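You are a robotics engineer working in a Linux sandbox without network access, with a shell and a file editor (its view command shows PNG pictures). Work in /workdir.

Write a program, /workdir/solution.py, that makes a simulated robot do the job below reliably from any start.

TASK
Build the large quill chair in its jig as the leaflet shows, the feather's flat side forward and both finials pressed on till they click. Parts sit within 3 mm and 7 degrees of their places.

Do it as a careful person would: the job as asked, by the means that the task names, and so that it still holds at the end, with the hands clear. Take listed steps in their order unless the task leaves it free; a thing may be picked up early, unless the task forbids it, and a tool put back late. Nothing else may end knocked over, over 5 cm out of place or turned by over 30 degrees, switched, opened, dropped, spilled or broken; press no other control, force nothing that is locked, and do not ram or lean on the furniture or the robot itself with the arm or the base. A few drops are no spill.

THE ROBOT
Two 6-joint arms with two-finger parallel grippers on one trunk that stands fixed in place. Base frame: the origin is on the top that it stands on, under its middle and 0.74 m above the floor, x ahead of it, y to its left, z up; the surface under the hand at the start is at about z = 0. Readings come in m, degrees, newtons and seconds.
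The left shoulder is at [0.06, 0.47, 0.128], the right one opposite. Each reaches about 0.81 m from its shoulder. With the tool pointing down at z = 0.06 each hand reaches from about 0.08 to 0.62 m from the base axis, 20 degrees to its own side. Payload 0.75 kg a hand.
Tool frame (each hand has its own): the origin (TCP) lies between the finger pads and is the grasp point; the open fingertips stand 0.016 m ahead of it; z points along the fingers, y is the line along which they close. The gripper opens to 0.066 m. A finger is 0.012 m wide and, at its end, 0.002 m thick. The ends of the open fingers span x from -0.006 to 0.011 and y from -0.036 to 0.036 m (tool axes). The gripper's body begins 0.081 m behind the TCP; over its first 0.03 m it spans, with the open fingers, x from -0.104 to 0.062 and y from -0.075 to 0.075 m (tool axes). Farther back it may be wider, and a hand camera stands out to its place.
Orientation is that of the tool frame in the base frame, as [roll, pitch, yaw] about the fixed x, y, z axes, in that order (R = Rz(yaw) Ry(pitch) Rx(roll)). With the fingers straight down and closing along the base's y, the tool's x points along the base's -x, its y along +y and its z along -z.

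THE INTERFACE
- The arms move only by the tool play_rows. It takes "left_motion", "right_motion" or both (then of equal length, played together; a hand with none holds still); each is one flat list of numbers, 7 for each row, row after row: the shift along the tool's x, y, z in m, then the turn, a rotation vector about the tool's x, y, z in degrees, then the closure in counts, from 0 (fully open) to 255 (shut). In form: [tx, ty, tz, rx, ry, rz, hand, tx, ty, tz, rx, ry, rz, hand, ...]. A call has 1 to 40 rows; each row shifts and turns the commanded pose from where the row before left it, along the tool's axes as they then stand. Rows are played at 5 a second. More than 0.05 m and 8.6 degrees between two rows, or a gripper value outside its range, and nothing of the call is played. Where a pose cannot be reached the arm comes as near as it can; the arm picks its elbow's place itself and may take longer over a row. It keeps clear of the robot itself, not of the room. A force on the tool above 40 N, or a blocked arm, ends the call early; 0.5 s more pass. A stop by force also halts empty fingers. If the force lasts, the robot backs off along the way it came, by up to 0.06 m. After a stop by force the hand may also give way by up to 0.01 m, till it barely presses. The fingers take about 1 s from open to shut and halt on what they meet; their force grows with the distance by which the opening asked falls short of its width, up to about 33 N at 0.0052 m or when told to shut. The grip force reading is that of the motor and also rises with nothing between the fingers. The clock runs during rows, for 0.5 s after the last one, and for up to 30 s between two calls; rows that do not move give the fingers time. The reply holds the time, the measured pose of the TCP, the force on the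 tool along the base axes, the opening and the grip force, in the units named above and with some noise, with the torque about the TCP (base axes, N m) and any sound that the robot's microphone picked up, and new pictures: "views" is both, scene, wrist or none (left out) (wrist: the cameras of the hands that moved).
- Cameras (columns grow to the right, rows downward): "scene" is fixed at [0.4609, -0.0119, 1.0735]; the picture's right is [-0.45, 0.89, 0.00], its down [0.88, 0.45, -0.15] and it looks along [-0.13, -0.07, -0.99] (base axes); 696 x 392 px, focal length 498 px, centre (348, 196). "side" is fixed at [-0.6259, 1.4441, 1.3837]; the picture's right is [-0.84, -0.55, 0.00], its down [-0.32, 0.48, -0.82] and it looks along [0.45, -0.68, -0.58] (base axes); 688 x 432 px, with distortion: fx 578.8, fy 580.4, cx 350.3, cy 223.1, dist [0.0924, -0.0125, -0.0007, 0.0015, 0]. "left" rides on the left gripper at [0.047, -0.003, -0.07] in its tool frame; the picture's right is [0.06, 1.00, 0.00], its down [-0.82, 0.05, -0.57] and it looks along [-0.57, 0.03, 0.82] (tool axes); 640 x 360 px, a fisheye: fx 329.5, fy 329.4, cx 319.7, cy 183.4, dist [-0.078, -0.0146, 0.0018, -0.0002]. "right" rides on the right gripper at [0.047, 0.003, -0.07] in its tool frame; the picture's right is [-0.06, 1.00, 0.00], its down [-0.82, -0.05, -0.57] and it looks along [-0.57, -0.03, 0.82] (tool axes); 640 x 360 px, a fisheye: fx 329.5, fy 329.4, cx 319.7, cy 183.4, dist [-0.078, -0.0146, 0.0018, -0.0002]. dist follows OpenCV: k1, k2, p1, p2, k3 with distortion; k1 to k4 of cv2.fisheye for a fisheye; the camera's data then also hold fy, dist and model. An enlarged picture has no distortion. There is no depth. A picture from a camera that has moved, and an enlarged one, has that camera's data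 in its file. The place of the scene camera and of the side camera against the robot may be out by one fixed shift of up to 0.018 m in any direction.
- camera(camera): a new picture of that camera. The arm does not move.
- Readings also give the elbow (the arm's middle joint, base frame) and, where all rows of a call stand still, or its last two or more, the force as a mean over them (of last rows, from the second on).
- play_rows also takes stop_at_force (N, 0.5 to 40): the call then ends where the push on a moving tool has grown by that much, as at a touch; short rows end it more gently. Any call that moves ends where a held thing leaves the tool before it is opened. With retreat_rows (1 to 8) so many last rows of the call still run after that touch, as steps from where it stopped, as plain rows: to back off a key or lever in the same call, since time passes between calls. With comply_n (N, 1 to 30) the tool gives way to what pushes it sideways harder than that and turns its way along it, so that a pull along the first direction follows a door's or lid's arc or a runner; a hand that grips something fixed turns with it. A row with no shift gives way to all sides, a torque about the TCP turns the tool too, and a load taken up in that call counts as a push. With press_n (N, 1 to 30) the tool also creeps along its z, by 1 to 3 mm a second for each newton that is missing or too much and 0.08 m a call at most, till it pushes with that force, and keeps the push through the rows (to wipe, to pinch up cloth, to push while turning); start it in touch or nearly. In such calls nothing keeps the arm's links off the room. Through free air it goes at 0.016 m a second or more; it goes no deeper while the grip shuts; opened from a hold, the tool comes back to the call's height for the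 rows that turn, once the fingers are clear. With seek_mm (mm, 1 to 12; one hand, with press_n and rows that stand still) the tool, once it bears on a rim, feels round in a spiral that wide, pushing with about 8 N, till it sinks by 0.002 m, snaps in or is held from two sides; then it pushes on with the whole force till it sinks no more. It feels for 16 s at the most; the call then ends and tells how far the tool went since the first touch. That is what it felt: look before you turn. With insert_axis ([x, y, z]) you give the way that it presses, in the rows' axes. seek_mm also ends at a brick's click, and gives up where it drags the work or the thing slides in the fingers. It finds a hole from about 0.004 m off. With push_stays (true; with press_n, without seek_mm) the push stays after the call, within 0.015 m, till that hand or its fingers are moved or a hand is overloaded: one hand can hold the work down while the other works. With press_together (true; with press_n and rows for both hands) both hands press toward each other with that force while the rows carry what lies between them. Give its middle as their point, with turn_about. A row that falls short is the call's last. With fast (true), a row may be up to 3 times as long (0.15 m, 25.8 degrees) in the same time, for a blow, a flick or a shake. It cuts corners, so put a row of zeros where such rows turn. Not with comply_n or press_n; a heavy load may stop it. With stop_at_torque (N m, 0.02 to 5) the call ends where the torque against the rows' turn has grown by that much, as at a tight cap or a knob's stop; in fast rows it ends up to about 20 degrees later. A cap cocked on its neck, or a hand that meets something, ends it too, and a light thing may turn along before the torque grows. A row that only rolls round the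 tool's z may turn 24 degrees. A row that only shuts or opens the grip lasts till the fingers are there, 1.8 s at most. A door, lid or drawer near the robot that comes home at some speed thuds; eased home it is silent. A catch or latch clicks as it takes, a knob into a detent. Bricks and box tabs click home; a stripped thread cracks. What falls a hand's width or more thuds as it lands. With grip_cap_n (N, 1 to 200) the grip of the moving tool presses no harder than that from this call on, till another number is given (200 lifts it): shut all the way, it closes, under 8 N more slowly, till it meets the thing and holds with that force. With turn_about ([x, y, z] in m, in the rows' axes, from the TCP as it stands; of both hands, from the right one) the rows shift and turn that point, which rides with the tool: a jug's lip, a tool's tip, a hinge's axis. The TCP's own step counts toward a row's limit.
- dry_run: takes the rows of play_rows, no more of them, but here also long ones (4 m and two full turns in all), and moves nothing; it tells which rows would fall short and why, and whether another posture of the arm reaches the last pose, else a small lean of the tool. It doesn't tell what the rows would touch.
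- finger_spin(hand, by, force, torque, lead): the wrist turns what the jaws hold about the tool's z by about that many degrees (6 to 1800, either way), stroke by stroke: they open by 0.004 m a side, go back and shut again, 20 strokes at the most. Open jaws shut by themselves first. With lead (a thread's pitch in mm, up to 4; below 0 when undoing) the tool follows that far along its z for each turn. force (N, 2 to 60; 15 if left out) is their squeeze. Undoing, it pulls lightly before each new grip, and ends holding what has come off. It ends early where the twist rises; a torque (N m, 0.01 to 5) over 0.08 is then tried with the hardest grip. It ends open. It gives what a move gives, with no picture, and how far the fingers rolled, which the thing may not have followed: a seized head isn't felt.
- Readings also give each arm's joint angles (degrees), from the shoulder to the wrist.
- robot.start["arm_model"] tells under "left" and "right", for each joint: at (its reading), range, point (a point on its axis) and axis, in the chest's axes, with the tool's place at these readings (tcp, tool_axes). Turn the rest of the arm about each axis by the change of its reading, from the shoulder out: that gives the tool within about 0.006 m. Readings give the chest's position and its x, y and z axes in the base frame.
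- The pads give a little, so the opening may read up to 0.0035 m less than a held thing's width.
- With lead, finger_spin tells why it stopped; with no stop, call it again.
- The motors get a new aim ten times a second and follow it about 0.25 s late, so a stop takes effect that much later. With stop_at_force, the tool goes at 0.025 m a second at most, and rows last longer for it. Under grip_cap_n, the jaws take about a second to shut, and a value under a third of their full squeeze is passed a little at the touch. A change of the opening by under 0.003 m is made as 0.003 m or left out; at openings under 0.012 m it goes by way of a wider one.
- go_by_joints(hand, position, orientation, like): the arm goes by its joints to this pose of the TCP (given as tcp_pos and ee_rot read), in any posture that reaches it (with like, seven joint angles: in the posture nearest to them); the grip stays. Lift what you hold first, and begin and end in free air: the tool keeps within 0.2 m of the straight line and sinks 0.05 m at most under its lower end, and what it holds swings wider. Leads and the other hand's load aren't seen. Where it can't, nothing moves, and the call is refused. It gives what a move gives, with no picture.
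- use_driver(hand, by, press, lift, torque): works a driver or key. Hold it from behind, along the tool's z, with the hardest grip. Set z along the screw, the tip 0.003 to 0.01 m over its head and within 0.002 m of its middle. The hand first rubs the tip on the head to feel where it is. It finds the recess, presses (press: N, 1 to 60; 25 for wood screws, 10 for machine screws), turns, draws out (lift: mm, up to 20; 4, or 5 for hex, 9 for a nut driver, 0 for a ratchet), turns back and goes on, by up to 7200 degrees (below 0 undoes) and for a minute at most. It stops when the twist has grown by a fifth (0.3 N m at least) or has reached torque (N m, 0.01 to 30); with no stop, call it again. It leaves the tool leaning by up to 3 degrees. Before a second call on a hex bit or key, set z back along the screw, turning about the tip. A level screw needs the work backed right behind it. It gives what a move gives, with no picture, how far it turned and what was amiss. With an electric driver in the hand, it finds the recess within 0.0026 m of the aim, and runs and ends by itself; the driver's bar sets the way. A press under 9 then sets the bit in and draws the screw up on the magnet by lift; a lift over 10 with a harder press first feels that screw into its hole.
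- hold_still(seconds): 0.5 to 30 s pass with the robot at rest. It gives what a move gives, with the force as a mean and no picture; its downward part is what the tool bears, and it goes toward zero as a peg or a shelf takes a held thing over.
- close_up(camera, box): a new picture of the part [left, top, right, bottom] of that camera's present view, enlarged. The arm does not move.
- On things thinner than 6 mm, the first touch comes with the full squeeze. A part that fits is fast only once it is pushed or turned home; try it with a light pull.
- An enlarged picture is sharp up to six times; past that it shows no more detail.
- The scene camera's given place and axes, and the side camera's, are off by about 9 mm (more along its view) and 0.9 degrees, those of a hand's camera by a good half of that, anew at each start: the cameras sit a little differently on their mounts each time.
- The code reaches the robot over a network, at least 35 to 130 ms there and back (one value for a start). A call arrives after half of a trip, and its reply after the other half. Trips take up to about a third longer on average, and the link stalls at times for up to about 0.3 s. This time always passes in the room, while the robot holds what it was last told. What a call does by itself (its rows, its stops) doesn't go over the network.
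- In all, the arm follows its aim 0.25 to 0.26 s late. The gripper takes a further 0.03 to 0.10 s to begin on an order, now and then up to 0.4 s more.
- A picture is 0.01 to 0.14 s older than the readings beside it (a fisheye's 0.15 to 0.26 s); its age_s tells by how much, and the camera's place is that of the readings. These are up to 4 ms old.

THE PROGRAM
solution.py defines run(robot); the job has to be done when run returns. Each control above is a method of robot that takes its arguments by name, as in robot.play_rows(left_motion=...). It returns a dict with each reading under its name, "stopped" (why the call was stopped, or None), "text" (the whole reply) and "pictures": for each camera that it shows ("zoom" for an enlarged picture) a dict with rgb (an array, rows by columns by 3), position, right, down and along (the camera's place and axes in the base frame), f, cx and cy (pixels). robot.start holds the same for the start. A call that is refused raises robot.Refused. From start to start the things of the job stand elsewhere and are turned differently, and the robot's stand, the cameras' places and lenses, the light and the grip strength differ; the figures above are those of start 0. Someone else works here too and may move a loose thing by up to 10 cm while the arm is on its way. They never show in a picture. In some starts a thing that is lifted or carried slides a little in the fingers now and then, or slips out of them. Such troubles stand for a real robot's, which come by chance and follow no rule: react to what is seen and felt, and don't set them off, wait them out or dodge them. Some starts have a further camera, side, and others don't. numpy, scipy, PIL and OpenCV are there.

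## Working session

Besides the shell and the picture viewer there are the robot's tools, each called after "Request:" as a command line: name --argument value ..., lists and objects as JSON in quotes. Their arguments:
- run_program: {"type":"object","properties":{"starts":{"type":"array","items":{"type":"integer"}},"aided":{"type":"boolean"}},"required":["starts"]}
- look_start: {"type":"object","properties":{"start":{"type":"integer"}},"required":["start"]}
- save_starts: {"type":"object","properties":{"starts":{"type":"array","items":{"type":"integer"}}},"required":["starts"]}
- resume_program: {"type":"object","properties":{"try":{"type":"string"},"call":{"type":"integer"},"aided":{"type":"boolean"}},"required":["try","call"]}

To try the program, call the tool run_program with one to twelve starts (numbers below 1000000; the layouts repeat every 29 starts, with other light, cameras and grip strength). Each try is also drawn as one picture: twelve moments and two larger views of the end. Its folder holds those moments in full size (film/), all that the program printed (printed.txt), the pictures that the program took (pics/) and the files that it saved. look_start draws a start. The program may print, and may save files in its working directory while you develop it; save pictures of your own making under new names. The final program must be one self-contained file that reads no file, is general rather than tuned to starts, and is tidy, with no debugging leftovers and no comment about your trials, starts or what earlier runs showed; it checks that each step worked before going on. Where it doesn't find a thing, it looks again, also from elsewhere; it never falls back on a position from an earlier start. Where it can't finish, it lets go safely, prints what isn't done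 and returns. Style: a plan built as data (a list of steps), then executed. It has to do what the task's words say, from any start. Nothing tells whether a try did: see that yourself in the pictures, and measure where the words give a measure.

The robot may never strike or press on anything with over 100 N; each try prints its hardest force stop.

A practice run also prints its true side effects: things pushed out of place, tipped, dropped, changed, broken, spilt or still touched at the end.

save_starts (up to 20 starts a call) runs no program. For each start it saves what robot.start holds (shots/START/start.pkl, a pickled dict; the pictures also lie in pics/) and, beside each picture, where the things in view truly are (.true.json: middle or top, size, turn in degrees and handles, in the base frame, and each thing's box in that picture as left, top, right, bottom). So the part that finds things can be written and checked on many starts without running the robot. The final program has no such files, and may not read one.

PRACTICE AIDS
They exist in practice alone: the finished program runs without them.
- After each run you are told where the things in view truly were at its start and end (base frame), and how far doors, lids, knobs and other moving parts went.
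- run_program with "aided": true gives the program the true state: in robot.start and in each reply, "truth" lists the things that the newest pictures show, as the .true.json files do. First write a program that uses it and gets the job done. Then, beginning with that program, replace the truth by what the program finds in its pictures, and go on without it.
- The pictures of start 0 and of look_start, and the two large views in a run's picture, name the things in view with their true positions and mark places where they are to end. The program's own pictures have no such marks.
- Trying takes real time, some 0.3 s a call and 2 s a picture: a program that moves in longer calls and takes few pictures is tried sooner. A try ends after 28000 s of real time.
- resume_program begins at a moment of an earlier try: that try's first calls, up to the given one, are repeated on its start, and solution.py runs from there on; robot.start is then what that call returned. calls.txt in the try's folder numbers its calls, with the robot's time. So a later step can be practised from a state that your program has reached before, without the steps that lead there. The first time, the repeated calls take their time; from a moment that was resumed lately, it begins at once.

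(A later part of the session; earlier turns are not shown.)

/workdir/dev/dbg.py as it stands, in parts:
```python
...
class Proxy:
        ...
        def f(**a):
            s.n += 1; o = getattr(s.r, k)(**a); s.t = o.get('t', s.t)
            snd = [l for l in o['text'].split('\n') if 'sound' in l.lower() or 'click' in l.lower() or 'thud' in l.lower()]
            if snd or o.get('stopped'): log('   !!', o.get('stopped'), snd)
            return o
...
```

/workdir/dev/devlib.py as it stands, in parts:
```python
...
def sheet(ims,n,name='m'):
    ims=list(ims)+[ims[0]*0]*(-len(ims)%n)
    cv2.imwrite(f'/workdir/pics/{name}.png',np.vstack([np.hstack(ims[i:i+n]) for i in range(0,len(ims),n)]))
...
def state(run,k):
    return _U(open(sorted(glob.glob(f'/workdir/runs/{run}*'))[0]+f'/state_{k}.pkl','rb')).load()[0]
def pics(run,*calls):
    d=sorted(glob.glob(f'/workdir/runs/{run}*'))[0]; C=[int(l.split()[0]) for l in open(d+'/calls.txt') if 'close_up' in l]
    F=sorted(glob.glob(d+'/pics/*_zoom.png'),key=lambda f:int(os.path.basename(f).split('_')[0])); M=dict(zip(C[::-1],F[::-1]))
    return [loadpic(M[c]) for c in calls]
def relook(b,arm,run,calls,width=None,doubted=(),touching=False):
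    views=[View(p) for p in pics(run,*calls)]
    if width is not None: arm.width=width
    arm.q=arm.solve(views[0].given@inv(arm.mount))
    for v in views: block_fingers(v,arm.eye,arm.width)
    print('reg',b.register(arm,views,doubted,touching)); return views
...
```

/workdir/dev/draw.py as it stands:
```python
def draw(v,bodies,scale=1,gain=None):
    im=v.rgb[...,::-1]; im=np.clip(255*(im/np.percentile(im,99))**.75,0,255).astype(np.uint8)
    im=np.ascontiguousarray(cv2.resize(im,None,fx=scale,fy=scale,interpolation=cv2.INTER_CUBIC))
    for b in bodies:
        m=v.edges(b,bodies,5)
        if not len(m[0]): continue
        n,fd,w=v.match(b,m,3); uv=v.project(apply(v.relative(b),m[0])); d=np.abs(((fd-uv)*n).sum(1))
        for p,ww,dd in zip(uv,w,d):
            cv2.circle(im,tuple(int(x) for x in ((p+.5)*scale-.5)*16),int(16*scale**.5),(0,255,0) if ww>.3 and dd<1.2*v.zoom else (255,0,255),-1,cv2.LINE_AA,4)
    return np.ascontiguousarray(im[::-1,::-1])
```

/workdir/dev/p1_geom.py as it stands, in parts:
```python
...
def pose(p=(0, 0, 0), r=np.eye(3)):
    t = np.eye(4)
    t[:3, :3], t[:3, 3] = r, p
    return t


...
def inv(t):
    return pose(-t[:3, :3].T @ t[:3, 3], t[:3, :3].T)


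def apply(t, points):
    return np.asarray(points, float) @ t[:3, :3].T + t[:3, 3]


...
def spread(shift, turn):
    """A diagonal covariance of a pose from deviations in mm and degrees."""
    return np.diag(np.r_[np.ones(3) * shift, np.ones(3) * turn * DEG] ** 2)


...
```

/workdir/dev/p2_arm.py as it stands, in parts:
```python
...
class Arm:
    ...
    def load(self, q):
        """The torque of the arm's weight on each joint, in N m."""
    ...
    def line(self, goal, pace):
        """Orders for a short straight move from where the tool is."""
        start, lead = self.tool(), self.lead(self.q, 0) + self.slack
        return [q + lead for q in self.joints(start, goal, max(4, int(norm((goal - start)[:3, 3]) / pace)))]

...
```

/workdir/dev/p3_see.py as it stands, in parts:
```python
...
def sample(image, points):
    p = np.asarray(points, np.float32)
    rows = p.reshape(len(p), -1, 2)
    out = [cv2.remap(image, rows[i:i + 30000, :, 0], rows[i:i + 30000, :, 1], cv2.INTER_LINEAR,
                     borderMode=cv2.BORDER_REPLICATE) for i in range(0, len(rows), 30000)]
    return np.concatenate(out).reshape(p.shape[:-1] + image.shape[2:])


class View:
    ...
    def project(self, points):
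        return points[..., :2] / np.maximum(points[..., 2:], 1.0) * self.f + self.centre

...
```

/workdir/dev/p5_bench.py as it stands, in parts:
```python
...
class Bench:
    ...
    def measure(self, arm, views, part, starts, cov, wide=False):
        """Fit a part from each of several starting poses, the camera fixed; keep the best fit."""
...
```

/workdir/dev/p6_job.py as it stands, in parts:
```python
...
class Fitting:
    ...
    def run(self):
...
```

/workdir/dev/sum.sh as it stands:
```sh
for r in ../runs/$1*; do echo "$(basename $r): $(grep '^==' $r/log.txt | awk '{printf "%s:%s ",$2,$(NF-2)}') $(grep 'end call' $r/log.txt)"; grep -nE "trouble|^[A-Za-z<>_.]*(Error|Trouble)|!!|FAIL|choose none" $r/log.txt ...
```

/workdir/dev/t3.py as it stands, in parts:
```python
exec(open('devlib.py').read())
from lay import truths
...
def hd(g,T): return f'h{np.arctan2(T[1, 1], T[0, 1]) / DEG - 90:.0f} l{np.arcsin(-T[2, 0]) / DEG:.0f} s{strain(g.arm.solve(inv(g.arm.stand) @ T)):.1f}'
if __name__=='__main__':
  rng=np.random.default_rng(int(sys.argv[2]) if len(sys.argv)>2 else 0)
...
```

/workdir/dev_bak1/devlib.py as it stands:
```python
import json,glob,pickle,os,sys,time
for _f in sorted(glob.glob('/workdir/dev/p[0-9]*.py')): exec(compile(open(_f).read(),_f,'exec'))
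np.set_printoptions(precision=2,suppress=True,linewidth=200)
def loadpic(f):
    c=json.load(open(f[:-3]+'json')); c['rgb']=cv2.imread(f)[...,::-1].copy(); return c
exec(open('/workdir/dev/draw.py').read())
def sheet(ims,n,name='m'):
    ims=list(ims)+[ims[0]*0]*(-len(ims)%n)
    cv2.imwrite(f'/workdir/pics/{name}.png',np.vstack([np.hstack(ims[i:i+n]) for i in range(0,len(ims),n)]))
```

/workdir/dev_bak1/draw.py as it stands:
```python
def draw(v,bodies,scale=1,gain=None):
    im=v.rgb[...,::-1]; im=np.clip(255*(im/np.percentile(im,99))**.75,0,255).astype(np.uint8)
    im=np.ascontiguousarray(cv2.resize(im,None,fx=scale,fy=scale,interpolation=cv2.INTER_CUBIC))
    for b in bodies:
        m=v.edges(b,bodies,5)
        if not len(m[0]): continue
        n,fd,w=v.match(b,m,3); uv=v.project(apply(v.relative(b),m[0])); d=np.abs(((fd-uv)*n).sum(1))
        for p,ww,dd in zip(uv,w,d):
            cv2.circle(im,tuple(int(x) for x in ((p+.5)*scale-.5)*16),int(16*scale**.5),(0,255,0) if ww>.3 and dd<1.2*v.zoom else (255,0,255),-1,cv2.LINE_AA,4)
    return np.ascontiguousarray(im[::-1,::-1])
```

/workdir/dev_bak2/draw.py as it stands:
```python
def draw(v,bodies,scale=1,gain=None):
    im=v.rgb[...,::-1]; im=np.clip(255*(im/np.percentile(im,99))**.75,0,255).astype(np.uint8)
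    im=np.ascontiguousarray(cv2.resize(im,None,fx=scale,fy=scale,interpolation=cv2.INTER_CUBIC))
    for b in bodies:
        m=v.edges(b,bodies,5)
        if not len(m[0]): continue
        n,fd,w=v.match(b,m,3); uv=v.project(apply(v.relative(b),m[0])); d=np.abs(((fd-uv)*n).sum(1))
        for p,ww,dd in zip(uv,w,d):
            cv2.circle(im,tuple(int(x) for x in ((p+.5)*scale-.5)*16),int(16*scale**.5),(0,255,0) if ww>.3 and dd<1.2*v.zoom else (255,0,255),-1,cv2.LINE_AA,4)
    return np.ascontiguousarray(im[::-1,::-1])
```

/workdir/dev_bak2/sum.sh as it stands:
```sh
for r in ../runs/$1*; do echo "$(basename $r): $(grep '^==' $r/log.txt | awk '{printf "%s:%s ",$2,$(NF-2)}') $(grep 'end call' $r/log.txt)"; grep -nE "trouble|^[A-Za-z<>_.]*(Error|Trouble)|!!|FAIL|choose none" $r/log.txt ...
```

```bash
cd /workdir/dev; bash sum.sh 038; sed -n '/^== 9/,$p' ../runs/038_start61/log.txt | cut -c1-175 | grep -v '^  File\|^    [a-z~^].*[(~^]$'
```

```text
038_start30: 0:80 1:163 2:212 3:258 4:303 5:370 6:484 7:538 8:588 9:636 10:713 11:763 12:824  end call 509 t 1036.60 cpu 158.68
448:<run_path>.Trouble: the finial does not go in
038_start37: 0:86 1:166 2:213 3:259 4:317 5:392 6:450 7:505 8:550 9:599 10:669 11:717  end call 384 t 744.50 cpu 138.74
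338:<run_path>.Trouble: no clear way for the right arm
038_start53: 0:88 1:162 2:218 3:265 4:311 5:370 6:432 7:503 8:555 9:604 10:669 11:717 12:772  end call 430 t 845.30 cpu 119.40
391:<run_path>.Trouble: the right arm does not reach
038_start61: 0:79 1:163 2:213 3:259 4:311 5:392 6:455 7:521 8:569 9:616 10:686 11:737 12:792  end call 464 t 916.10 cpu 139.19
393:   !! stopped in row 25 (right hand): the force on the tool passed its limit at 40 N (the readings are from after the stop); the commanded pose is
428:<run_path>.Trouble: the right arm stopped: stopped in row 25 (right hand): the force on the tool passed its limit at 40 N (the readings are from a
== 9 back rail call 313 t 616 cpu 110
    grip 66 width 66.00
  look#317 r ok  1571/1721 d [ 0.3 -0.3  0. ] 
   meas inspect rail 0.89/556 d [-0. -0.  0. -0. -0. -0.] at [  20.1 -170.    17.9] ax [-0.5 -0.3] yaw 0.0 v57
 choose right [0. 0. 5.] head -270 lean 20 q [ 27.  11. 118.  26.  43. -80.] -> head 90 lean 20 q [ 48.  19.  83.  15.  63. -46.] short 30.00 cost 4.20 opening 29 2s
    grip 29 width 29.00
  look#321 r ok  1113/1395 d [ 0.4 -0.1  0.1] 
   meas grab rail 0.94/577 d [-0.   0.1  0.2 -0.1  0.2  0. ] at [  20.1 -169.9   18.1] ax [-0.3 -0.1] yaw 0.1 v58
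    creep  [ -1.1 -12.   14.7] -> [-1.   0.1  1.2] turn [-0.2 -0.2  0.3] Fz -0
    creep  [-1.   0.1 16.7] -> [1.5 1.1 1.7] turn [ 0.3 -0.2  0. ] Fz 1
    creep  [1.5 1.1 1.7] -> [0.9 0.4 0.3] turn [ 0.2 -0.1 -0. ] Fz -1
    grip 0 width 15.40
  look#328 r ok T 482/643 d [0.6 0.1 0.4] 
   meas grab rail 0.90/614 d [-0.  -0.2  0.1 -0.   0.2 -0.2] at [  21.5 -170.2   18.2] ax [-0.1 -0.1] yaw -0.0 v59
    creep  [-1.3  0.4  9.6] -> [-0.7 -0.1 -3.9] turn [-0.4  0.3  0. ] Fz 2
  look#333 r ok  808/839 d [1.  0.5 0.2] 
   meas check_hold rail 0.83/611 d [ 0.   0.  -0.1  0.1  0.   0. ] at [  7.7   0.3 240.8] ax [0.3 0.2] yaw -0.1 v60
    creep  [-0.5  0.3  6. ] -> [1.1 0.1 1.4] turn [ 0.1 -0.1  0. ] Fz -2
    creep  [ 1.1  0.1 12.4] -> [ 0.4  0.2 -2.9] turn [-0.   0.   0.2] Fz 6
  look#337 r ok T 780/812 d [0.8 0.2 0.5] 
   meas check_hold rail 0.83/614 d [-0.   0.1 -0.1  0.1  0.1  0.1] at [  8.5   0.4 221.2] ax [0.1 0. ] yaw 0.1 v61
    creep  [0.3 0.3 5.6] -> [ 1.1  0.3 -1.2] turn [-0.  -0.   0.1] Fz 4
    creep  [1.1 0.3 9.8] -> [0.  0.7 5. ] turn [ 0.6 -0.4  0.1] Fz 4
  look#341 r ok T 822/931 d [ 0.5 -0.3  0.4] 
   meas check_hold rail 0.86/540 d [-0.   0.  -0.1  0.2  0.1  0.1] at [  7.9   0.2 209.6] ax [-0.3 -0.7] yaw -0.0 v62
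    creep  [0.1 0.6 5.2] -> [-0.9 -0.5  2.8] turn [ 0.3 -0.3  0.2] Fz -1
  look#344 r ok T 874/929 d [ 0.8  0.1 -0.1] 
   meas check_hold rail 0.86/542 d [ 0.  -0.  -0.   0.2  0.1  0.1] at [  7.3  -0.5 206.7] ax [-0.3 -0.3] yaw -0.0 v63
    creep  [-0.9 -0.6 15.9] -> [-0.8  0.2  4.5] turn [ 0.3 -0.4  0.1] Fz 3
    creep  [-0.8  0.2 15.8] -> [ 0.7 -0.4  4.9] turn [ 0.4 -0.6 -0. ] Fz 2
    creep  [ 0.7 -0.4 15.8] -> [-0.9  0.6  2.7] turn [ 0.3 -0.4  0.1] Fz 3
    creep  [-0.9  0.6 14.8] -> [0.  0.  5.1] turn [ 0.3 -0.7  0.2] Fz 0
    grip 24.40 width 24.50
    creep  [  0.5  12.1 -32.8] -> [-0.8  1.4 -0.5] turn [ 0.2 -0.1  0.1] Fz 3
  look#353 r ok  1682/1860 d [ 0.5  0.1 -0.1] 
   meas sits rail 0.89/237 d [-0.1  0.1 -0.8  0.9  1.9  0.3] at [  7.3  -0.1 123.9] ax [ 1.9 -0.9] yaw 0.1 v64
  sits True
== 10 feather call 353 t 686 cpu 119
 choose right [ 0.  0. 20.] head -10 lean 55 q [ 43.  17. 128. -95.  42. 135.] -> head -10 lean 55 q [ 72.  24.  89. -59.  72. 105.] short 0.00 cost 10.50 opening 23 0s
    grip 23 width 24.50
  look#357 r ok  552/580 d [-0.3 -0.4 -0.4] 
   meas grab feather 0.93/66 d [ 0.1 -0.1 -0.  -0.1 -0.   0. ] at [ 105.  -212.    13.1] ax [-0.1  0. ] yaw -0.0 v65
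    creep  [-19.1   2.4   8. ] -> [-1.1 -0.  -0.6] turn [ 0.2  0.1 -0. ] Fz -1
    creep  [-14.    2.3   8.1] -> [0.6 0.1 1.1] turn [ 0.1 -0.3 -0. ] Fz 0
    grip 0 width 8.40
  look#363 r ok T 215/235 d [ 0.5 -0.   0.4] 
   meas grab feather 0.75/44 d [ 0.1 -0.1  0.3  0.  -0.1  0. ] at [ 105.3 -211.5   13.5] ax [-0.2 -0.5] yaw -0.1 v66
    creep  [-0.4 -0.8  8.5] -> [-0.4  0.8  1.9] turn [0.4 0.2 0.1] Fz 0
  look#368 r ok  467/607 d [-0.1 -0.3 -0.2] 
   meas check_hold feather 0.85/125 d [-0.3  0.1  0.1  0.2  1.3 -0. ] at [  7.2   0.2 149.7] ax [ 1.6 -0.6] yaw 0.2 v67
    creep  [-0.6  0.5 11. ] -> [-0.2  0.5 -0.3] turn [ 0.3  0.  -0. ] Fz 0
    press (5,) [-0.2  0.5  6.2] -> [-3.7 -1.5 -7.7] turn [ 0.   1.6 -0.6] Fz 3
    press (4,) [-3.7 -1.5 -0.2] -> [ 0.7  0.1 -1.1] turn [-0.2  0.2  0.1] Fz 2
  look#373 r ok T 718/1083 d [-2.3 -1.1  1.3] post:0.4 post:0.3 
   meas check_hold feather 0.87/56 d [-0.2  0.1  0.3  0.   0.9 -0. ] at [  6.1  -0.9 125.1] ax [-1.  -0.4] yaw 0.0 v68
    grip 17.60 width 17.50
    creep  [ 28.5  -5.  -19.7] -> [-0.3 -0.3 -5.7] turn [-0.6  0.3  0.2] Fz -3
  look#378 r ok  993/1225 d [ 0.6 -0.3  0.2] 
   meas sits feather 0.95/67 d [ 0.1  0.2  0.2 -0.4  0.2  0. ] at [  7.4  -0.  124.8] ax [0.2 0.4] yaw 0.0 v69
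  sits True
== 11 crest call 378 t 737 cpu 123
    grip 66 width 66.00
  look#382 r ok  1420/1658 d [ 0.3 -0.   0. ] 
   meas inspect crest 0.89/417 d [-0. -0.  0. -0. -0. -0.] at [ -29.9 -170.1   18.1] ax [-0.7  0.3] yaw -0.1 v70
 choose right [0. 0. 7.] head 90 lean 20 q [ 32.   4. 128.  26.  39. -76.] -> head -269 lean 20 q [ 48.  18.  69.  13.  79. -43.] short 0.00 cost 1.41 opening 26 0s
    grip 26 width 25.90
  look#386 r ok  1113/1389 d [0.5 0.2 0.2] 
   meas grab crest 0.94/434 d [-0.  -0.   0.1  0.3  0.3  0.1] at [ -29.9 -170.1   18.2] ax [-0.5  0. ] yaw -0.0 v71
    creep  [ -0.2 -11.6  16.7] -> [0.2 1.2 0.4] turn [ 0.2 -0.4  0.4] Fz 0
    creep  [ 0.2  1.2 15.9] -> [ 0.8 -0.1  0.2] turn [ 0.1 -0.2 -0.2] Fz 2
    grip 0 width 12.00
  look#392 r ok T 449/557 d [0.4 0.2 0.2] 
   meas grab crest 0.85/434 d [-0.1  0.2  0.   0.2  0.3 -0.1] at [ -29.  -169.9   18.2] ax [-0.4 -0.2] yaw -0.3 v72
    creep  [-0.3 -0.3  8.7] -> [-0.   0.9 -2.1] turn [-0.2 -0.1 -0. ] Fz -4
  look#397 r ok  875/924 d [ 0.8 -0.   0. ] 
   meas check_hold crest 0.82/459 d [-0.  -0.  -0.1  0.2 -0.2 -0.1] at [  8.    0.7 242.6] ax [-0.2 -0. ] yaw 0.5 v73
    creep  [0.5 1.3 7.6] -> [ 1.1 -0.1 -1.4] turn [0. 0. 0.] Fz 5
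    press (5,) [ 1.1 -0.1  5.1] -> [ 0.6 -2.8 -5.1] turn [-1.1 -0.1  0.1] Fz 4
  look#401 r ok T 852/884 d [ 0.3 -0.2  0.1] 
   meas check_hold crest 0.81/462 d [ 0.  -0.  -0.1  0.2 -0.3 -0.1] at [  8.1  -3.2 223.3] ax [-0.1  1. ] yaw 0.5 v74
    press (4,) [ 0.6 -2.8 13.4] -> [ 0.3 -0.3 -0.3] turn [ 0.   0.  -0.1] Fz 2
  look#404 r ok T 950/993 d [-0.3 -0.3  0.3] 
   meas check_hold crest 0.87/388 d [-0.   0.  -0.2  0.2 -0.1 -0.1] at [  7.3  -0.9 209.7] ax [ 0.1 -0.1] yaw 0.3 v75
    grip 21.00 width 21.10
    creep  [ -0.1  11.8 -32.9] -> [-0.7  0.4 -1.7] turn [-0.1  0.1  0.2] Fz -1
  look#409 r ok  1226/1369 d [ 0.6 -0.4  0.1] 
   meas sits crest 0.81/376 d [-0.   0.2 -0.6 -0.   0.1 -0.2] at [  7.2  -0.  209.2] ax [0.1 0. ] yaw 0.3 v76
  sits True
== 12 first finial call 409 t 792 cpu 131
    grip 66 width 66.00
  look#413 r ok  652/674 d [0.3 0.1 0.2] 
   meas inspect finial 0.90/183 d [ 0.  0.  0.  0. -0. -0.] at [  -7.1 -286.2   16.4] ax [-13.8  55.4] yaw 105.9 v77
 choose right [-3.4  0.  15.5] head -256 lean -35 q [ 44.  16. 119. -32.  69. -41.] -> head 75 lean 50 q [ 47.   5.  94.  34.  39. -46.] short 0.00 cost 4.70 opening 28 0s
    grip 28 width 27.80
  look#417 r ok  288/314 d [0.4 0.4 0.1] 
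   meas grab finial 0.89/218 d [ 0.1 -0.1  0.1  0.5  0.3  0. ] at [  -7.  -286.    16.3] ax [-13.4  55.5] yaw 106.0 v78
    creep  [-5.5 20.5 12.6] -> [0.6 1.6 0.8] turn [ 0.3 -0.1 -0.1] Fz 0
    creep  [ 0.6  1.6 16.3] -> [-0.4  0.9 -1.1] turn [-0.  -0.1 -0.4] Fz -1
    grip 0 width 13.20
  look#423 r ok T 96/101 d [ 0.3 -0.4  0.3] 
   meas grab finial 0.84/163 d [-0.  -0.1 -0.2  0.  -0.5 -0. ] at [  -7.2 -286.3   16.3] ax [-13.   55.5] yaw 104.8 v79
    creep  [-1.8  0.9  9.9] -> [-0.1 -0.5  2.4] turn [-0.  -0.3  0.1] Fz -2
  look#428 r ok  833/891 d [0.9 0.1 0.1] 
   meas check_hold finial 0.92/134 d [ 0.1 -0.   0.1 -0.1 -1.1  0. ] at [  7.9  35.7 246.7] ax [-0.7 -1.1] yaw 75.4 v80
    creep  [ 0.3 -0.7 12.4] -> [-0.2 -0.4 -1.4] turn [-0.1  0.1  0. ] Fz 1
    press (5,) [-0.2 -0.4  5.1] -> [ 0.9 -2.3 -5.1] turn [-0.8 -0.2  0.1] Fz 2
    press (9,) [ 0.9 -2.3  1.4] -> [ 1.1 -0.5  1.2] turn [ 0.1 -0.2 -0. ] Fz -1
  look#433 r ok T 552/771 d [ 0.1  0.3 -0.2] crest:0.3 
   meas check_hold finial 0.90/126 d [-0.1 -0.   0.1 -0.3 -1.   0. ] at [  8.2  35.6 222.1] ax [-0.5 -0. ] yaw 75.2 v81
    press (14,) [ 1.1 -0.8  1.3] -> [ 0.5 -1.6  0.6] turn [ 0.  -0.4  0.2] Fz -1
  look#436 r ok T 539/754 d [ 1.1  0.  -3. ] crest:0.3 
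   meas check_hold finial 0.84/72 d [ 0.9  0.3  0.6  0.8 -4.3  0. ] at [  8.5  35.8 219.3] ax [-0.2 -4.1] yaw 75.6 v82
    press (20,) [ 0.5 -0.6  1.1] -> [ 1.1 -1.9 -2.5] turn [-0.4 -0.1  0.1] Fz 3
  look#439 r ok T 680/889 d [ 0.3  0.2 -1.3] crest:0.3 
   meas check_hold finial 0.67/77 d [ 2.4  0.3  5.5  0.3 -8.   0.1] at [  8.7  36.3 222. ] ax [-1.4 -3.2] yaw 75.5 v83
    press (27,) [ 1.4 -0.   2.2] -> [ 1.8 -1.1 -0.6] turn [-0.1 -0.2 -0. ] Fz 4
  look#442 r ok T 693/866 d [-0.1  0.1  1.3] crest:0.4 
   meas check_hold finial 0.79/100 d [-0.7  0.1  2.3  0.6 -4.8  0. ] at [  8.5  34.4 224. ] ax [-1.  -4.6] yaw 75.2 v84
    press (33,) [ 1.6 -1.7  0.7] -> [ 1.5 -2.1  0.9] turn [-0.1 -0.2 -0.4] Fz 0
  look#445 r ok T 739/983 d [ 0.1  0.5 -0.5] crest:0.2 
   meas check_hold finial 0.81/111 d [ 0.8  0.1  0.2  0.5 -2.8  0. ] at [  8.7  35.3 222.6] ax [-0.4 -2.8] yaw 74.9 v85
    creep  [  1.7  -1.3 -15. ] -> [ 0.1 -1.4 -0.9] turn [-0.1 -0.1 -0.1] Fz -1
  look#448 r ok  1182/1331 d [ 0.7 -0.  -0.1] post:0.4 
   meas check_hold finial 0.85/93 d [ 0.9  0.1  0.2  0.3 -3.2  0. ] at [  7.8  34.7 237. ] ax [-0.2 -0.4] yaw 75.3 v86
    creep  [ 1.1 -1.7  3. ] -> [-0.6 -1.2 -1.5] turn [-0.   0.2  0. ] Fz 1
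    creep  [-0.6 -1.2 -1.5] -> [-0.2 -0.2  0.3] turn [0.1 0.  0.2] Fz -1
    press (5,) [-0.2 -0.2  6.8] -> [ 2.9 -2.  -5.1] turn [-1.  -0.2 -0.4] Fz 1
    press (9,) [ 2.9 -2.   1.4] -> [ 1.2 -0.2  1.8] turn [ 0.2 -0.4 -0.3] Fz -2
  look#454 r ok T 721/1032 d [-0.3  0.4 -0.3] crest:0.2 
   meas check_hold finial 0.87/107 d [ 0.7 -0.   0.2  0.1 -2.9  0. ] at [  7.4  36.2 222.4] ax [-0.7  0.1] yaw 75.7 v87
    press (14,) [ 1.3 -0.4  1.8] -> [ 2.5 -0.4  0.1] turn [ 0.2 -0.4 -0.1] Fz 7
  look#457 r ok T 694/994 d [-0.1  0.3  0.5] crest:0.2 
   meas check_hold finial 0.84/111 d [ 1.  -0.   0.1  0.1 -3.7  0. ] at [  8.8  36.4 221.5] ax [-0.7 -0.9] yaw 76.0 v88
    press (20,) [ 2.5 -0.1  0.1] -> [ 3.4 -1.5 -0. ] turn [-0.  -0.4 -0.4] Fz 4
  look#460 r ok T 676/970 d [-0.4  0.4  0.7] crest:0.2 
   meas check_hold finial 0.85/120 d [ 1.3  0.1  0.2  0.4 -6.   0.1] at [  9.4  35.4 221.8] ax [-0.8 -2.3] yaw 75.7 v89
    press (27,) [ 3.4 -1.2  0.1] -> [ 3.4 -1.4 -0. ] turn [-0.1 -0.5 -0.1] Fz 2
  look#463 r ok T 608/885 d [0.3 0.1 0.4] crest:0.1 
   meas check_hold finial 0.83/122 d [ 1.6  0.1  0.9  0.9 -8.7  0.2] at [ 10.1  35.3 222. ] ax [-0.8 -2.7] yaw 76.1 v90
   !! stopped in row 25 (right hand): the force on the tool passed its limit at 40 N (the readings are from after the stop); the commanded pose is now the measured one []
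Traceback (most recent call last):
<run_path>.Trouble: the right arm stopped: stopped in row 25 (right hand): the force on the tool passed its limit at 40 N (the readings are from after the stop); the commanded

end call 464 t 916.10 cpu 139.19
```

```bash
cd /workdir/runs; sed -n '428,440p' 038_start61/calls.txt | cut -c1-300; ls 038_start61 | grep -v '^v\|state'; for s in 30 53; do sed -n '/^== 12/,$p' 038_start$s/log.txt | cut -c1-165 | sed -n '13,42p'; done; python - <<'E'
import pickle
d=pickle.load(open('/workdir/shots/0/start.pkl','rb')); print(d.keys()); print(d['text'][:1500])
E
```

```text
428 827.1 s close_up
429 830.2 s play_rows
430 834.6 s play_rows
431 840.3 s play_rows
432 840.4 s close_up
433 840.4 s close_up
434 846.8 s play_rows
435 846.9 s close_up
436 846.9 s close_up
437 853.7 s play_rows
438 853.8 s close_up
439 853.8 s close_up
440 861.2 s play_rows
calls.txt
film
film.png
log.txt
pics
printed.txt
solution.py
   meas grab finial 0.91/150 d [-0.1  0.  -0.1  0.1 -0.3 -0. ] at [  15.8 -387.6   16.6] ax [-23.6 -51.8] yaw -122.5 v80
    creep  [ 1.  -1.7  4.5] -> [ 1.9 -0.9  1.3] turn [ 0.1 -0.1  0.1] Fz 1
  look#433 r ok  678/770 d [-2.  -0.5 -0.2] 
   meas check_hold finial 0.91/118 d [ 0.1  0.  -0.   0.2 -0.  -0. ] at [  5.1 -37.8 245.5] ax [-0.1 -0.2] yaw 44.4 v81
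    creep  [ 0.2 -1.5 11. ] -> [ 0.  -0.8 -0.2] turn [-0.2  0.  -0. ] Fz -2
    press (5,) [ 0.  -0.8  6.3] -> [-0.8 -1.8 -4.4] turn [-0.5  0.6 -0.2] Fz 3
    press (9,) [-0.8 -1.8  2. ] -> [ 1.1 -1.5  1.9] turn [ 0.1 -0.2 -0.3] Fz -1
  look#438 r ok T 543/838 d [-0.9  1.4 -1.1] post:0.1 rail:0.3 
   meas check_hold finial 0.86/132 d [ 0.3 -0.1 -0.1 -0.3 -0.4  0. ] at [  5.8 -36.4 222.4] ax [-1.2 -0.1] yaw 44.2 v82
    press (14,) [ 1.5 -1.4  1.9] -> [-0.2 -1.2  1.1] turn [-0.4 -0.2 -0.1] Fz -1
  look#441 r ok T 443/852 d [ 0.   0.2 -0.6] post:0.2 rail:0.1 crest:0.3 
   meas check_hold finial 0.84/127 d [-0.   0.1  0.   0.1  1.6  0. ] at [  4.6 -37.5 222.2] ax [1.4 1.5] yaw 44.1 v83
    press (20,) [-0.5 -1.3  1.2] -> [ 0.1 -1.   0.2] turn [ 0.2  0.  -0.2] Fz 3
  look#444 r ok T 468/806 d [-2.5 -0.7 -0.1] post:0.3 crest:0.4 
   meas check_hold finial 0.82/131 d [ 1.  -0.3  0.2 -0.7 -3.1 -0. ] at [  3.8 -37.6 221.9] ax [-4.1 -2.8] yaw 43.9 v84
    press (27,) [ 1.  -0.5  0.4] -> [-0.6 -1.9 -3.7] turn [-0.8  0.5  0.1] Fz 0
  look#447 r ok T 523/912 d [ 0.   0.3 -1.3] post:0.2 rail:0.4 crest:0.3 
   meas check_hold finial 0.74/86 d [ 1.5  0.1  6.   0.  -2.9  0. ] at [  5.  -37.1 222.3] ax [1.  0.3] yaw 44.3 v85
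    press (33,) [-0.2 -1.   2.1] -> [ 0.8 -4.  -1. ] turn [-0.5 -0.1 -0.1] Fz -3
  look#450 r ok T 412/836 d [ 0.3  2.4 -1. ] post:0.2 post:0.4 rail:0.1 crest:0.3 
   meas check_hold finial 0.67/70 d [  3.6  -0.1   1.3  -0.1 -13.   -0. ] at [  8.9 -35.6 220.8] ax [-9.5 -8.3] yaw 44.1 v86
    creep  [  3.5  -1.5 -16.7] -> [ 0.7 -1.2 -0. ] turn [-0.2 -0.1 -0.4] Fz -2
  look#453 r ok  645/1295 d [ 0.4  0.5 -0.1] post:0.2 post:0.4 seat:0.1 rail:0.2 crest:0.2 
   meas check_hold finial 0.77/101 d [-0.8  0.1 -0.3  0.3  1.7  0. ] at [  5.5 -37.5 238.2] ax [1.4 1.2] yaw 43.7 v87
    creep  [ 0.6 -1.2  3.7] -> [ 1.3 -0.4 -1.2] turn [-0.3  0.1 -0.1] Fz 2
    creep  [ 1.3 -0.4 -1.2] -> [ 0.9 -1.  -0.4] turn [-0.2  0.1 -0.3] Fz 1
    press (5,) [ 0.9 -1.   6.1] -> [ 0.8 -1.8  2.5] turn [ 0.  -0.3 -0.4] Fz 6
    creep  [ 0.8 -1.8 -8. ] -> [-0.2 -0.6  1. ] turn [ 0.  -0.2 -0.1] Fz 0
  look#459 r ok  661/1258 d [ 0.4 -0.  -0.4] post:0.3 post:0.4 rail:0.2 crest:0.3 
   meas check_hold finial 0.77/101 d [-0.6  0.1 -0.3  0.5  1.2 -0. ] at [  5.3 -37.1 239.1] ax [-0.3 -0.4] yaw 44.0 v88
  look#411 r ok T 145/153 d [-0.6 -0.7  0.4] 
   meas grab finial 0.83/144 d [-0.4  0.   0.1  0.2 -0.5 -0. ] at [ -17.3 -260.9   16.3] ax [48.8 29.5] yaw 39.4 v77
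    creep  [-1.   0.3  7.4] -> [ 0.7 -0.1 -3.2] turn [-0.3  0.1 -0. ] Fz 2
  look#416 r ok  682/796 d [-0.9 -0.2 -0.1] 
   meas check_hold finial 0.85/114 d [ 0.2  0.  -0.   0.2 -0.7 -0. ] at [  6.6  35.6 241.4] ax [ 0.3 -0.5] yaw 74.6 v78
    creep  [-0.1 -0.2  6.9] -> [ 0.  -0.3  2.4] turn [ 0.1 -0.4  0.1] Fz -4
    press (5,) [ 0.  -0.3  8.9] -> [ 1.8 -2.1 -4.3] turn [-1.  -0.6  0.1] Fz 5
    press (9,) [ 1.8 -2.1  2. ] -> [ 1.1 -1.   1.2] turn [ 0.1 -0.4 -0.1] Fz -3
  look#421 r ok T 402/660 d [-0.2  0.6 -0.6] crest:0.3 
   meas check_hold finial 0.83/89 d [-0.1 -0.   0.   0.1 -0.5 -0. ] at [  7.7  35.  222.7] ax [-0.4  0.2] yaw 74.6 v79
    press (14,) [ 1.  -1.3  1.5] -> [ 1.1 -2.7  0.3] turn [-0.4  0.  -0. ] Fz -4
  look#424 r ok T 373/690 d [ 1.3  0.3 -1.9] post:0.3 post:0.1 crest:0.2 
   meas check_hold finial 0.71/64 d [-0.9 -0.1  0.6  0.4 -0.6 -0. ] at [  9.2  32.7 220.8] ax [0.5 0.1] yaw 74.8 v80
    press (20,) [ 1.  -3.4  0.9] -> [ 3.  -2.6 -0.8] turn [-0.3 -0.3  0.1] Fz -1
  look#427 r ok T 378/692 d [ 0.  -0.3 -0.5] post:0.3 post:0.1 crest:0.2 
   meas check_hold finial 0.52/68 d [  8.8   0.    1.6   0.2 -16.2   0.1] at [ 12.4  42.1 221.5] ax [ -4.5 -14.5] yaw 75.2 v81
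    press (27,) [5.4 6.7 0.1] -> [ 1.2 -0.4 -2.3] turn [-0.3  0.1  0. ] Fz 7
  look#430 r ok T 709/1109 d [ 0.9 -0.2 -0.1] rail:0.2 crest:0.2 
   meas check_hold finial 0.41/122 d [  2.2   0.3   5.9  -0.2 -19.6   0.2] at [  9.3  37.4 225.5] ax [ -4.8 -18.3] yaw 74.9 v82
Traceback (most recent call last):
  File "solution.py", line 1855, in run
    else: _run(P)
          ~~~~^^^
  File "solution.py", line 1756, in run
    builder.build(step)
    ~~~~~~~~~~~~~^^^^^^
  File "solution.py", line 1844, in build
    return _build(b, step)
  File "solution.py", line 1614, in build
    Fitting(self, step, grasp).run()
dict_keys(['stopped', 'text', 't', 'left_tcp_pos', 'left_ee_rot', 'left_wrist_force', 'left_moment', 'left_width', 'left_grip_force', 'left_joint angles', 'left_elbow', 'right_tcp_pos', 'right_ee_rot', 'right_wrist_force', 'right_moment', 'right_width', 'right_grip_force', 'right_joint angles', 'right_elbow', 'chest position', 'chest axes', 'pictures', 'arm_model'])
t: 0.0
left_tcp_pos: [0.2872, 0.0231, 0.2268]
left_ee_rot: [179.1, -0.4, 179.7]
left_wrist_force: [0.5, -1.0, 0.4]
left_moment: [-0.01, -0.05, 0.03]
left_width: 0.0659
left_grip_force: 0.0
left_joint angles: [63.0, 33.7, 0.0, 40.4, 0.0, 106.9, 62.7]
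left_elbow: [0.158, 0.2769, 0.3439]
right_tcp_pos: [0.3385, -0.2444, 0.2289]
right_ee_rot: [-179.6, -0.7, -179.8]
right_wrist_force: [0.0, 0.7, -0.1]
right_moment: [0.0, 0.0, -0.04]
right_width: 0.0659
right_grip_force: 0.1
right_joint angles: [39.0, 0.3, 0.0, 89.6, 0.2, 91.0, 38.7]
right_elbow: [0.1069, -0.4321, 0.428]
chest position: [-0.0001, 0.0002, 0.128]
chest axes: [[1.0, 0.0, 0.0], [0.0, 1.0, 0.0], [0.0, 0.0, 1.0]]
```

```bash
cd /workdir/dev; cat > t4.py <<'E'
exec(open('devlib.py').read())
def raw(run,calls,crop=None):
    out=[]
    for c,p in zip(calls,pics(run,*calls)):
        im=p['rgb'][::-1,::-1,::-1].astype(float); im=np.clip(255*(im/np.percentile(im,99))**.7,0,255).astype(np.uint8)
        im=cv2.resize(np.ascontiguousarray(im),(360,360),interpolation=cv2.INTER_AREA); cv2.putText(im,f'{run[-2:]}:{c}',(3,15),0,.5,(0,255,255),1); out.append(im)
    return out
if __name__=='__main__': sheet(raw('038_start30',[438,441,444,447,450,453])+raw('038_start61',[433,436,439,442,445,448]),4)
E
python t4.py
```

```text
(no output)
```

View /workdir/pics/m.png

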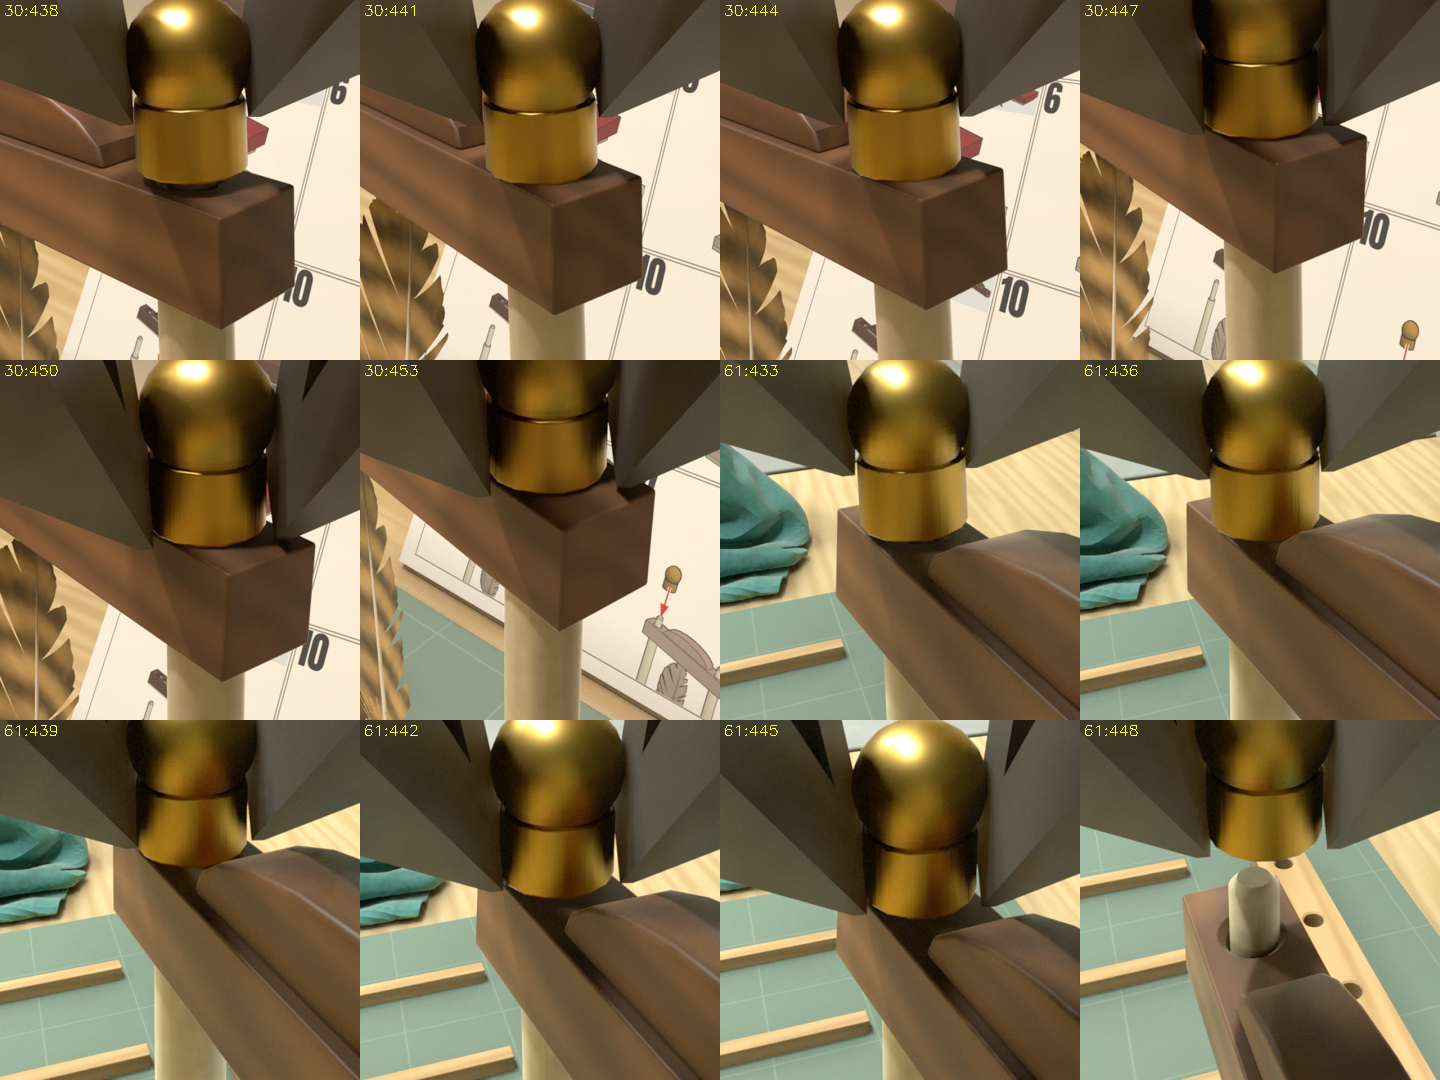

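```bash
cd /workdir/dev; grep -n "look#" ../runs/038_start37/log.txt | sed -n '/look#3[3-9]/p' | cut -c1-60 | tr '\n' ';'; grep '^== 1' ../runs/038_start37/log.txt; cat > t5.py <<'E'
from t4 import *
sheet(raw('038_start61',[356,357,362,363,367,368,372,373,377,378,396,408]),4)
E
python t5.py
```

```text
266:  look#330 r ok T 1288/1406 d [-0.1 -0.1 -0.5] ;271:  look#335 r ok T 1383/1522 d [-0.3  0.2 -0.5] ;279:  look#344 r ok  1647/1855 d [-0.1  0.3 -0.2] ;285:  look#348 r ok  430/492 d [ 0.5  0.  -0.1] ;290:  look#354 r ok T 292/339 d [ 0.8  0.1 -0.5] ;293:  look#359 r ok  984/1164 d [-0.7  0.3 -0.3] ;298:  look#364 r ok T 913/1087 d [ 0.5  0.5 -0.1] ;302:  look#369 r ok  999/1238 d [ 0.6 -0.  -0. ] ;307:  look#373 r ok  885/1035 d [-0.   0.1 -0.2] ;312:  look#377 r ok  333/363 d [ 0.1  0.4 -0.2] ;317:  look#383 r ok T 203/222 d [-0.1 -0.1 -0.1] ;== 1 front right leg call 65 t 166 cpu 77
== 10 feather call 344 t 669 cpu 131
== 11 crest call 369 t 717 cpu 134
```

View /workdir/pics/m.png

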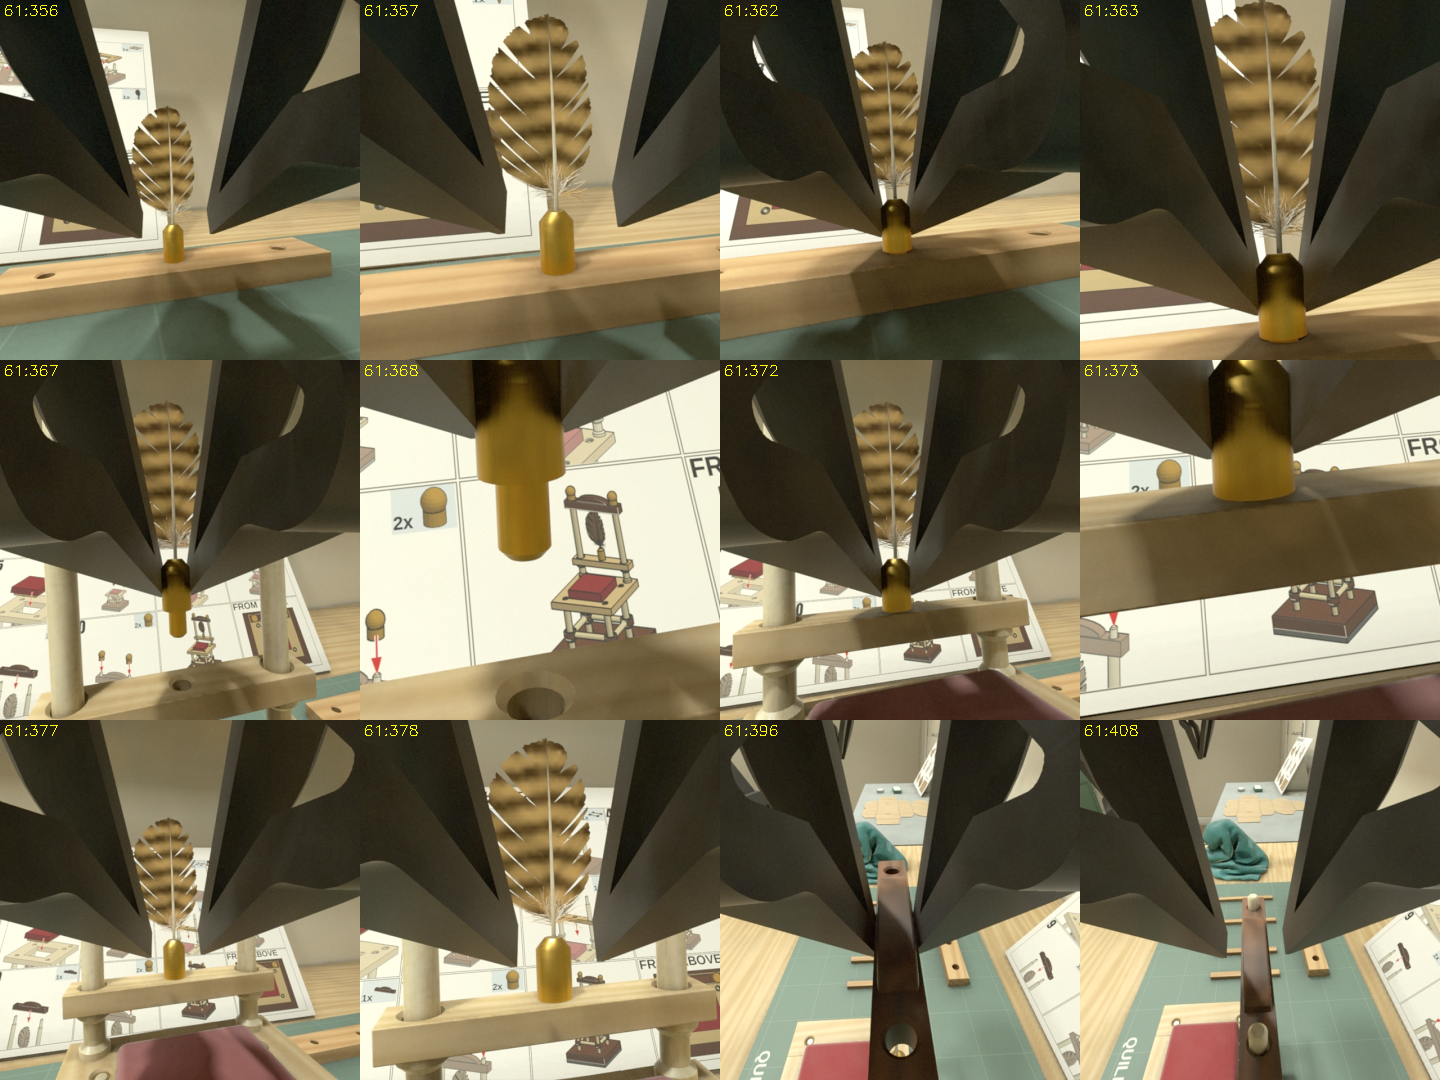

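```bash
cd /workdir/dev; grep -h -A1 '^== 10' ../runs/038*/log.txt | grep choose | cut -c1-120; cat > t6.py <<'E'
exec(open('devlib.py').read())
out=[]
for run,calls in (('038_start61',(356,357)),('038_start37',(347,348))):
    b=state(run,10); arm=b.arms[1]; f=[p for p in b.parts if p.name=='feather'][0]
    v=relook(b,arm,run,calls,24,[f])[1]; b.measure(arm,[v],f,[f.pose],f.cov+spread(.5,1)); print(f.pose[:3,3])
    y,z=np.meshgrid(np.arange(20,-20,-.1),np.arange(88,-2,-.1))
    uv=v.project(apply(inv(v.pose)@f.pose,np.c_[0*y.ravel(),y.ravel(),z.ravel()])).reshape(*y.shape,2)
    im=sample(v.rgb,uv)[...,::-1]; im=np.ascontiguousarray(np.clip(255*(im/np.percentile(im,99))**.7,0,255).astype(np.uint8))
    for k in range(0,90,5):
        cv2.line(im,(0,880-10*k),(400,880-10*k),(255,0,0),1) if k%10==0 else None; cv2.putText(im,str(k),(0,880-10*k),0,.4,(0,0,255),1)
    for k in range(-15,16,5): cv2.line(im,(200-10*k,0),(200-10*k,900),(255,0,0),1); cv2.putText(im,str(k),(200-10*k,10),0,.4,(0,0,255),1)
    out.append(im)
sheet(out,2)
E
python t6.py
```

```text
 choose right [ 0.  0. 20.] head -10 lean 55 q [  33.   13.  134. -110.   36.  142.] -> head -10 lean 55 q [ 69.  13. 10
 choose right [ 0.  0. 20.] head 0 lean 55 q [ 49.  22. 119. -93.  40. 129.] -> head 0 lean 55 q [ 74.  34.  72. -58.  6
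 choose right [ 0.  0. 20.] head -0 lean 55 q [ 54.  22. 118. -90.  42. 128.] -> head 0 lean 55 q [ 77.  36.  68. -57.  
 choose right [ 0.  0. 20.] head -10 lean 55 q [ 43.  17. 128. -95.  42. 135.] -> head -10 lean 55 q [ 72.  24.  89. -59
reg True
[ 105.03 -212.03   13.13]
reg True
[ 105.05 -212.13   13.15]
```

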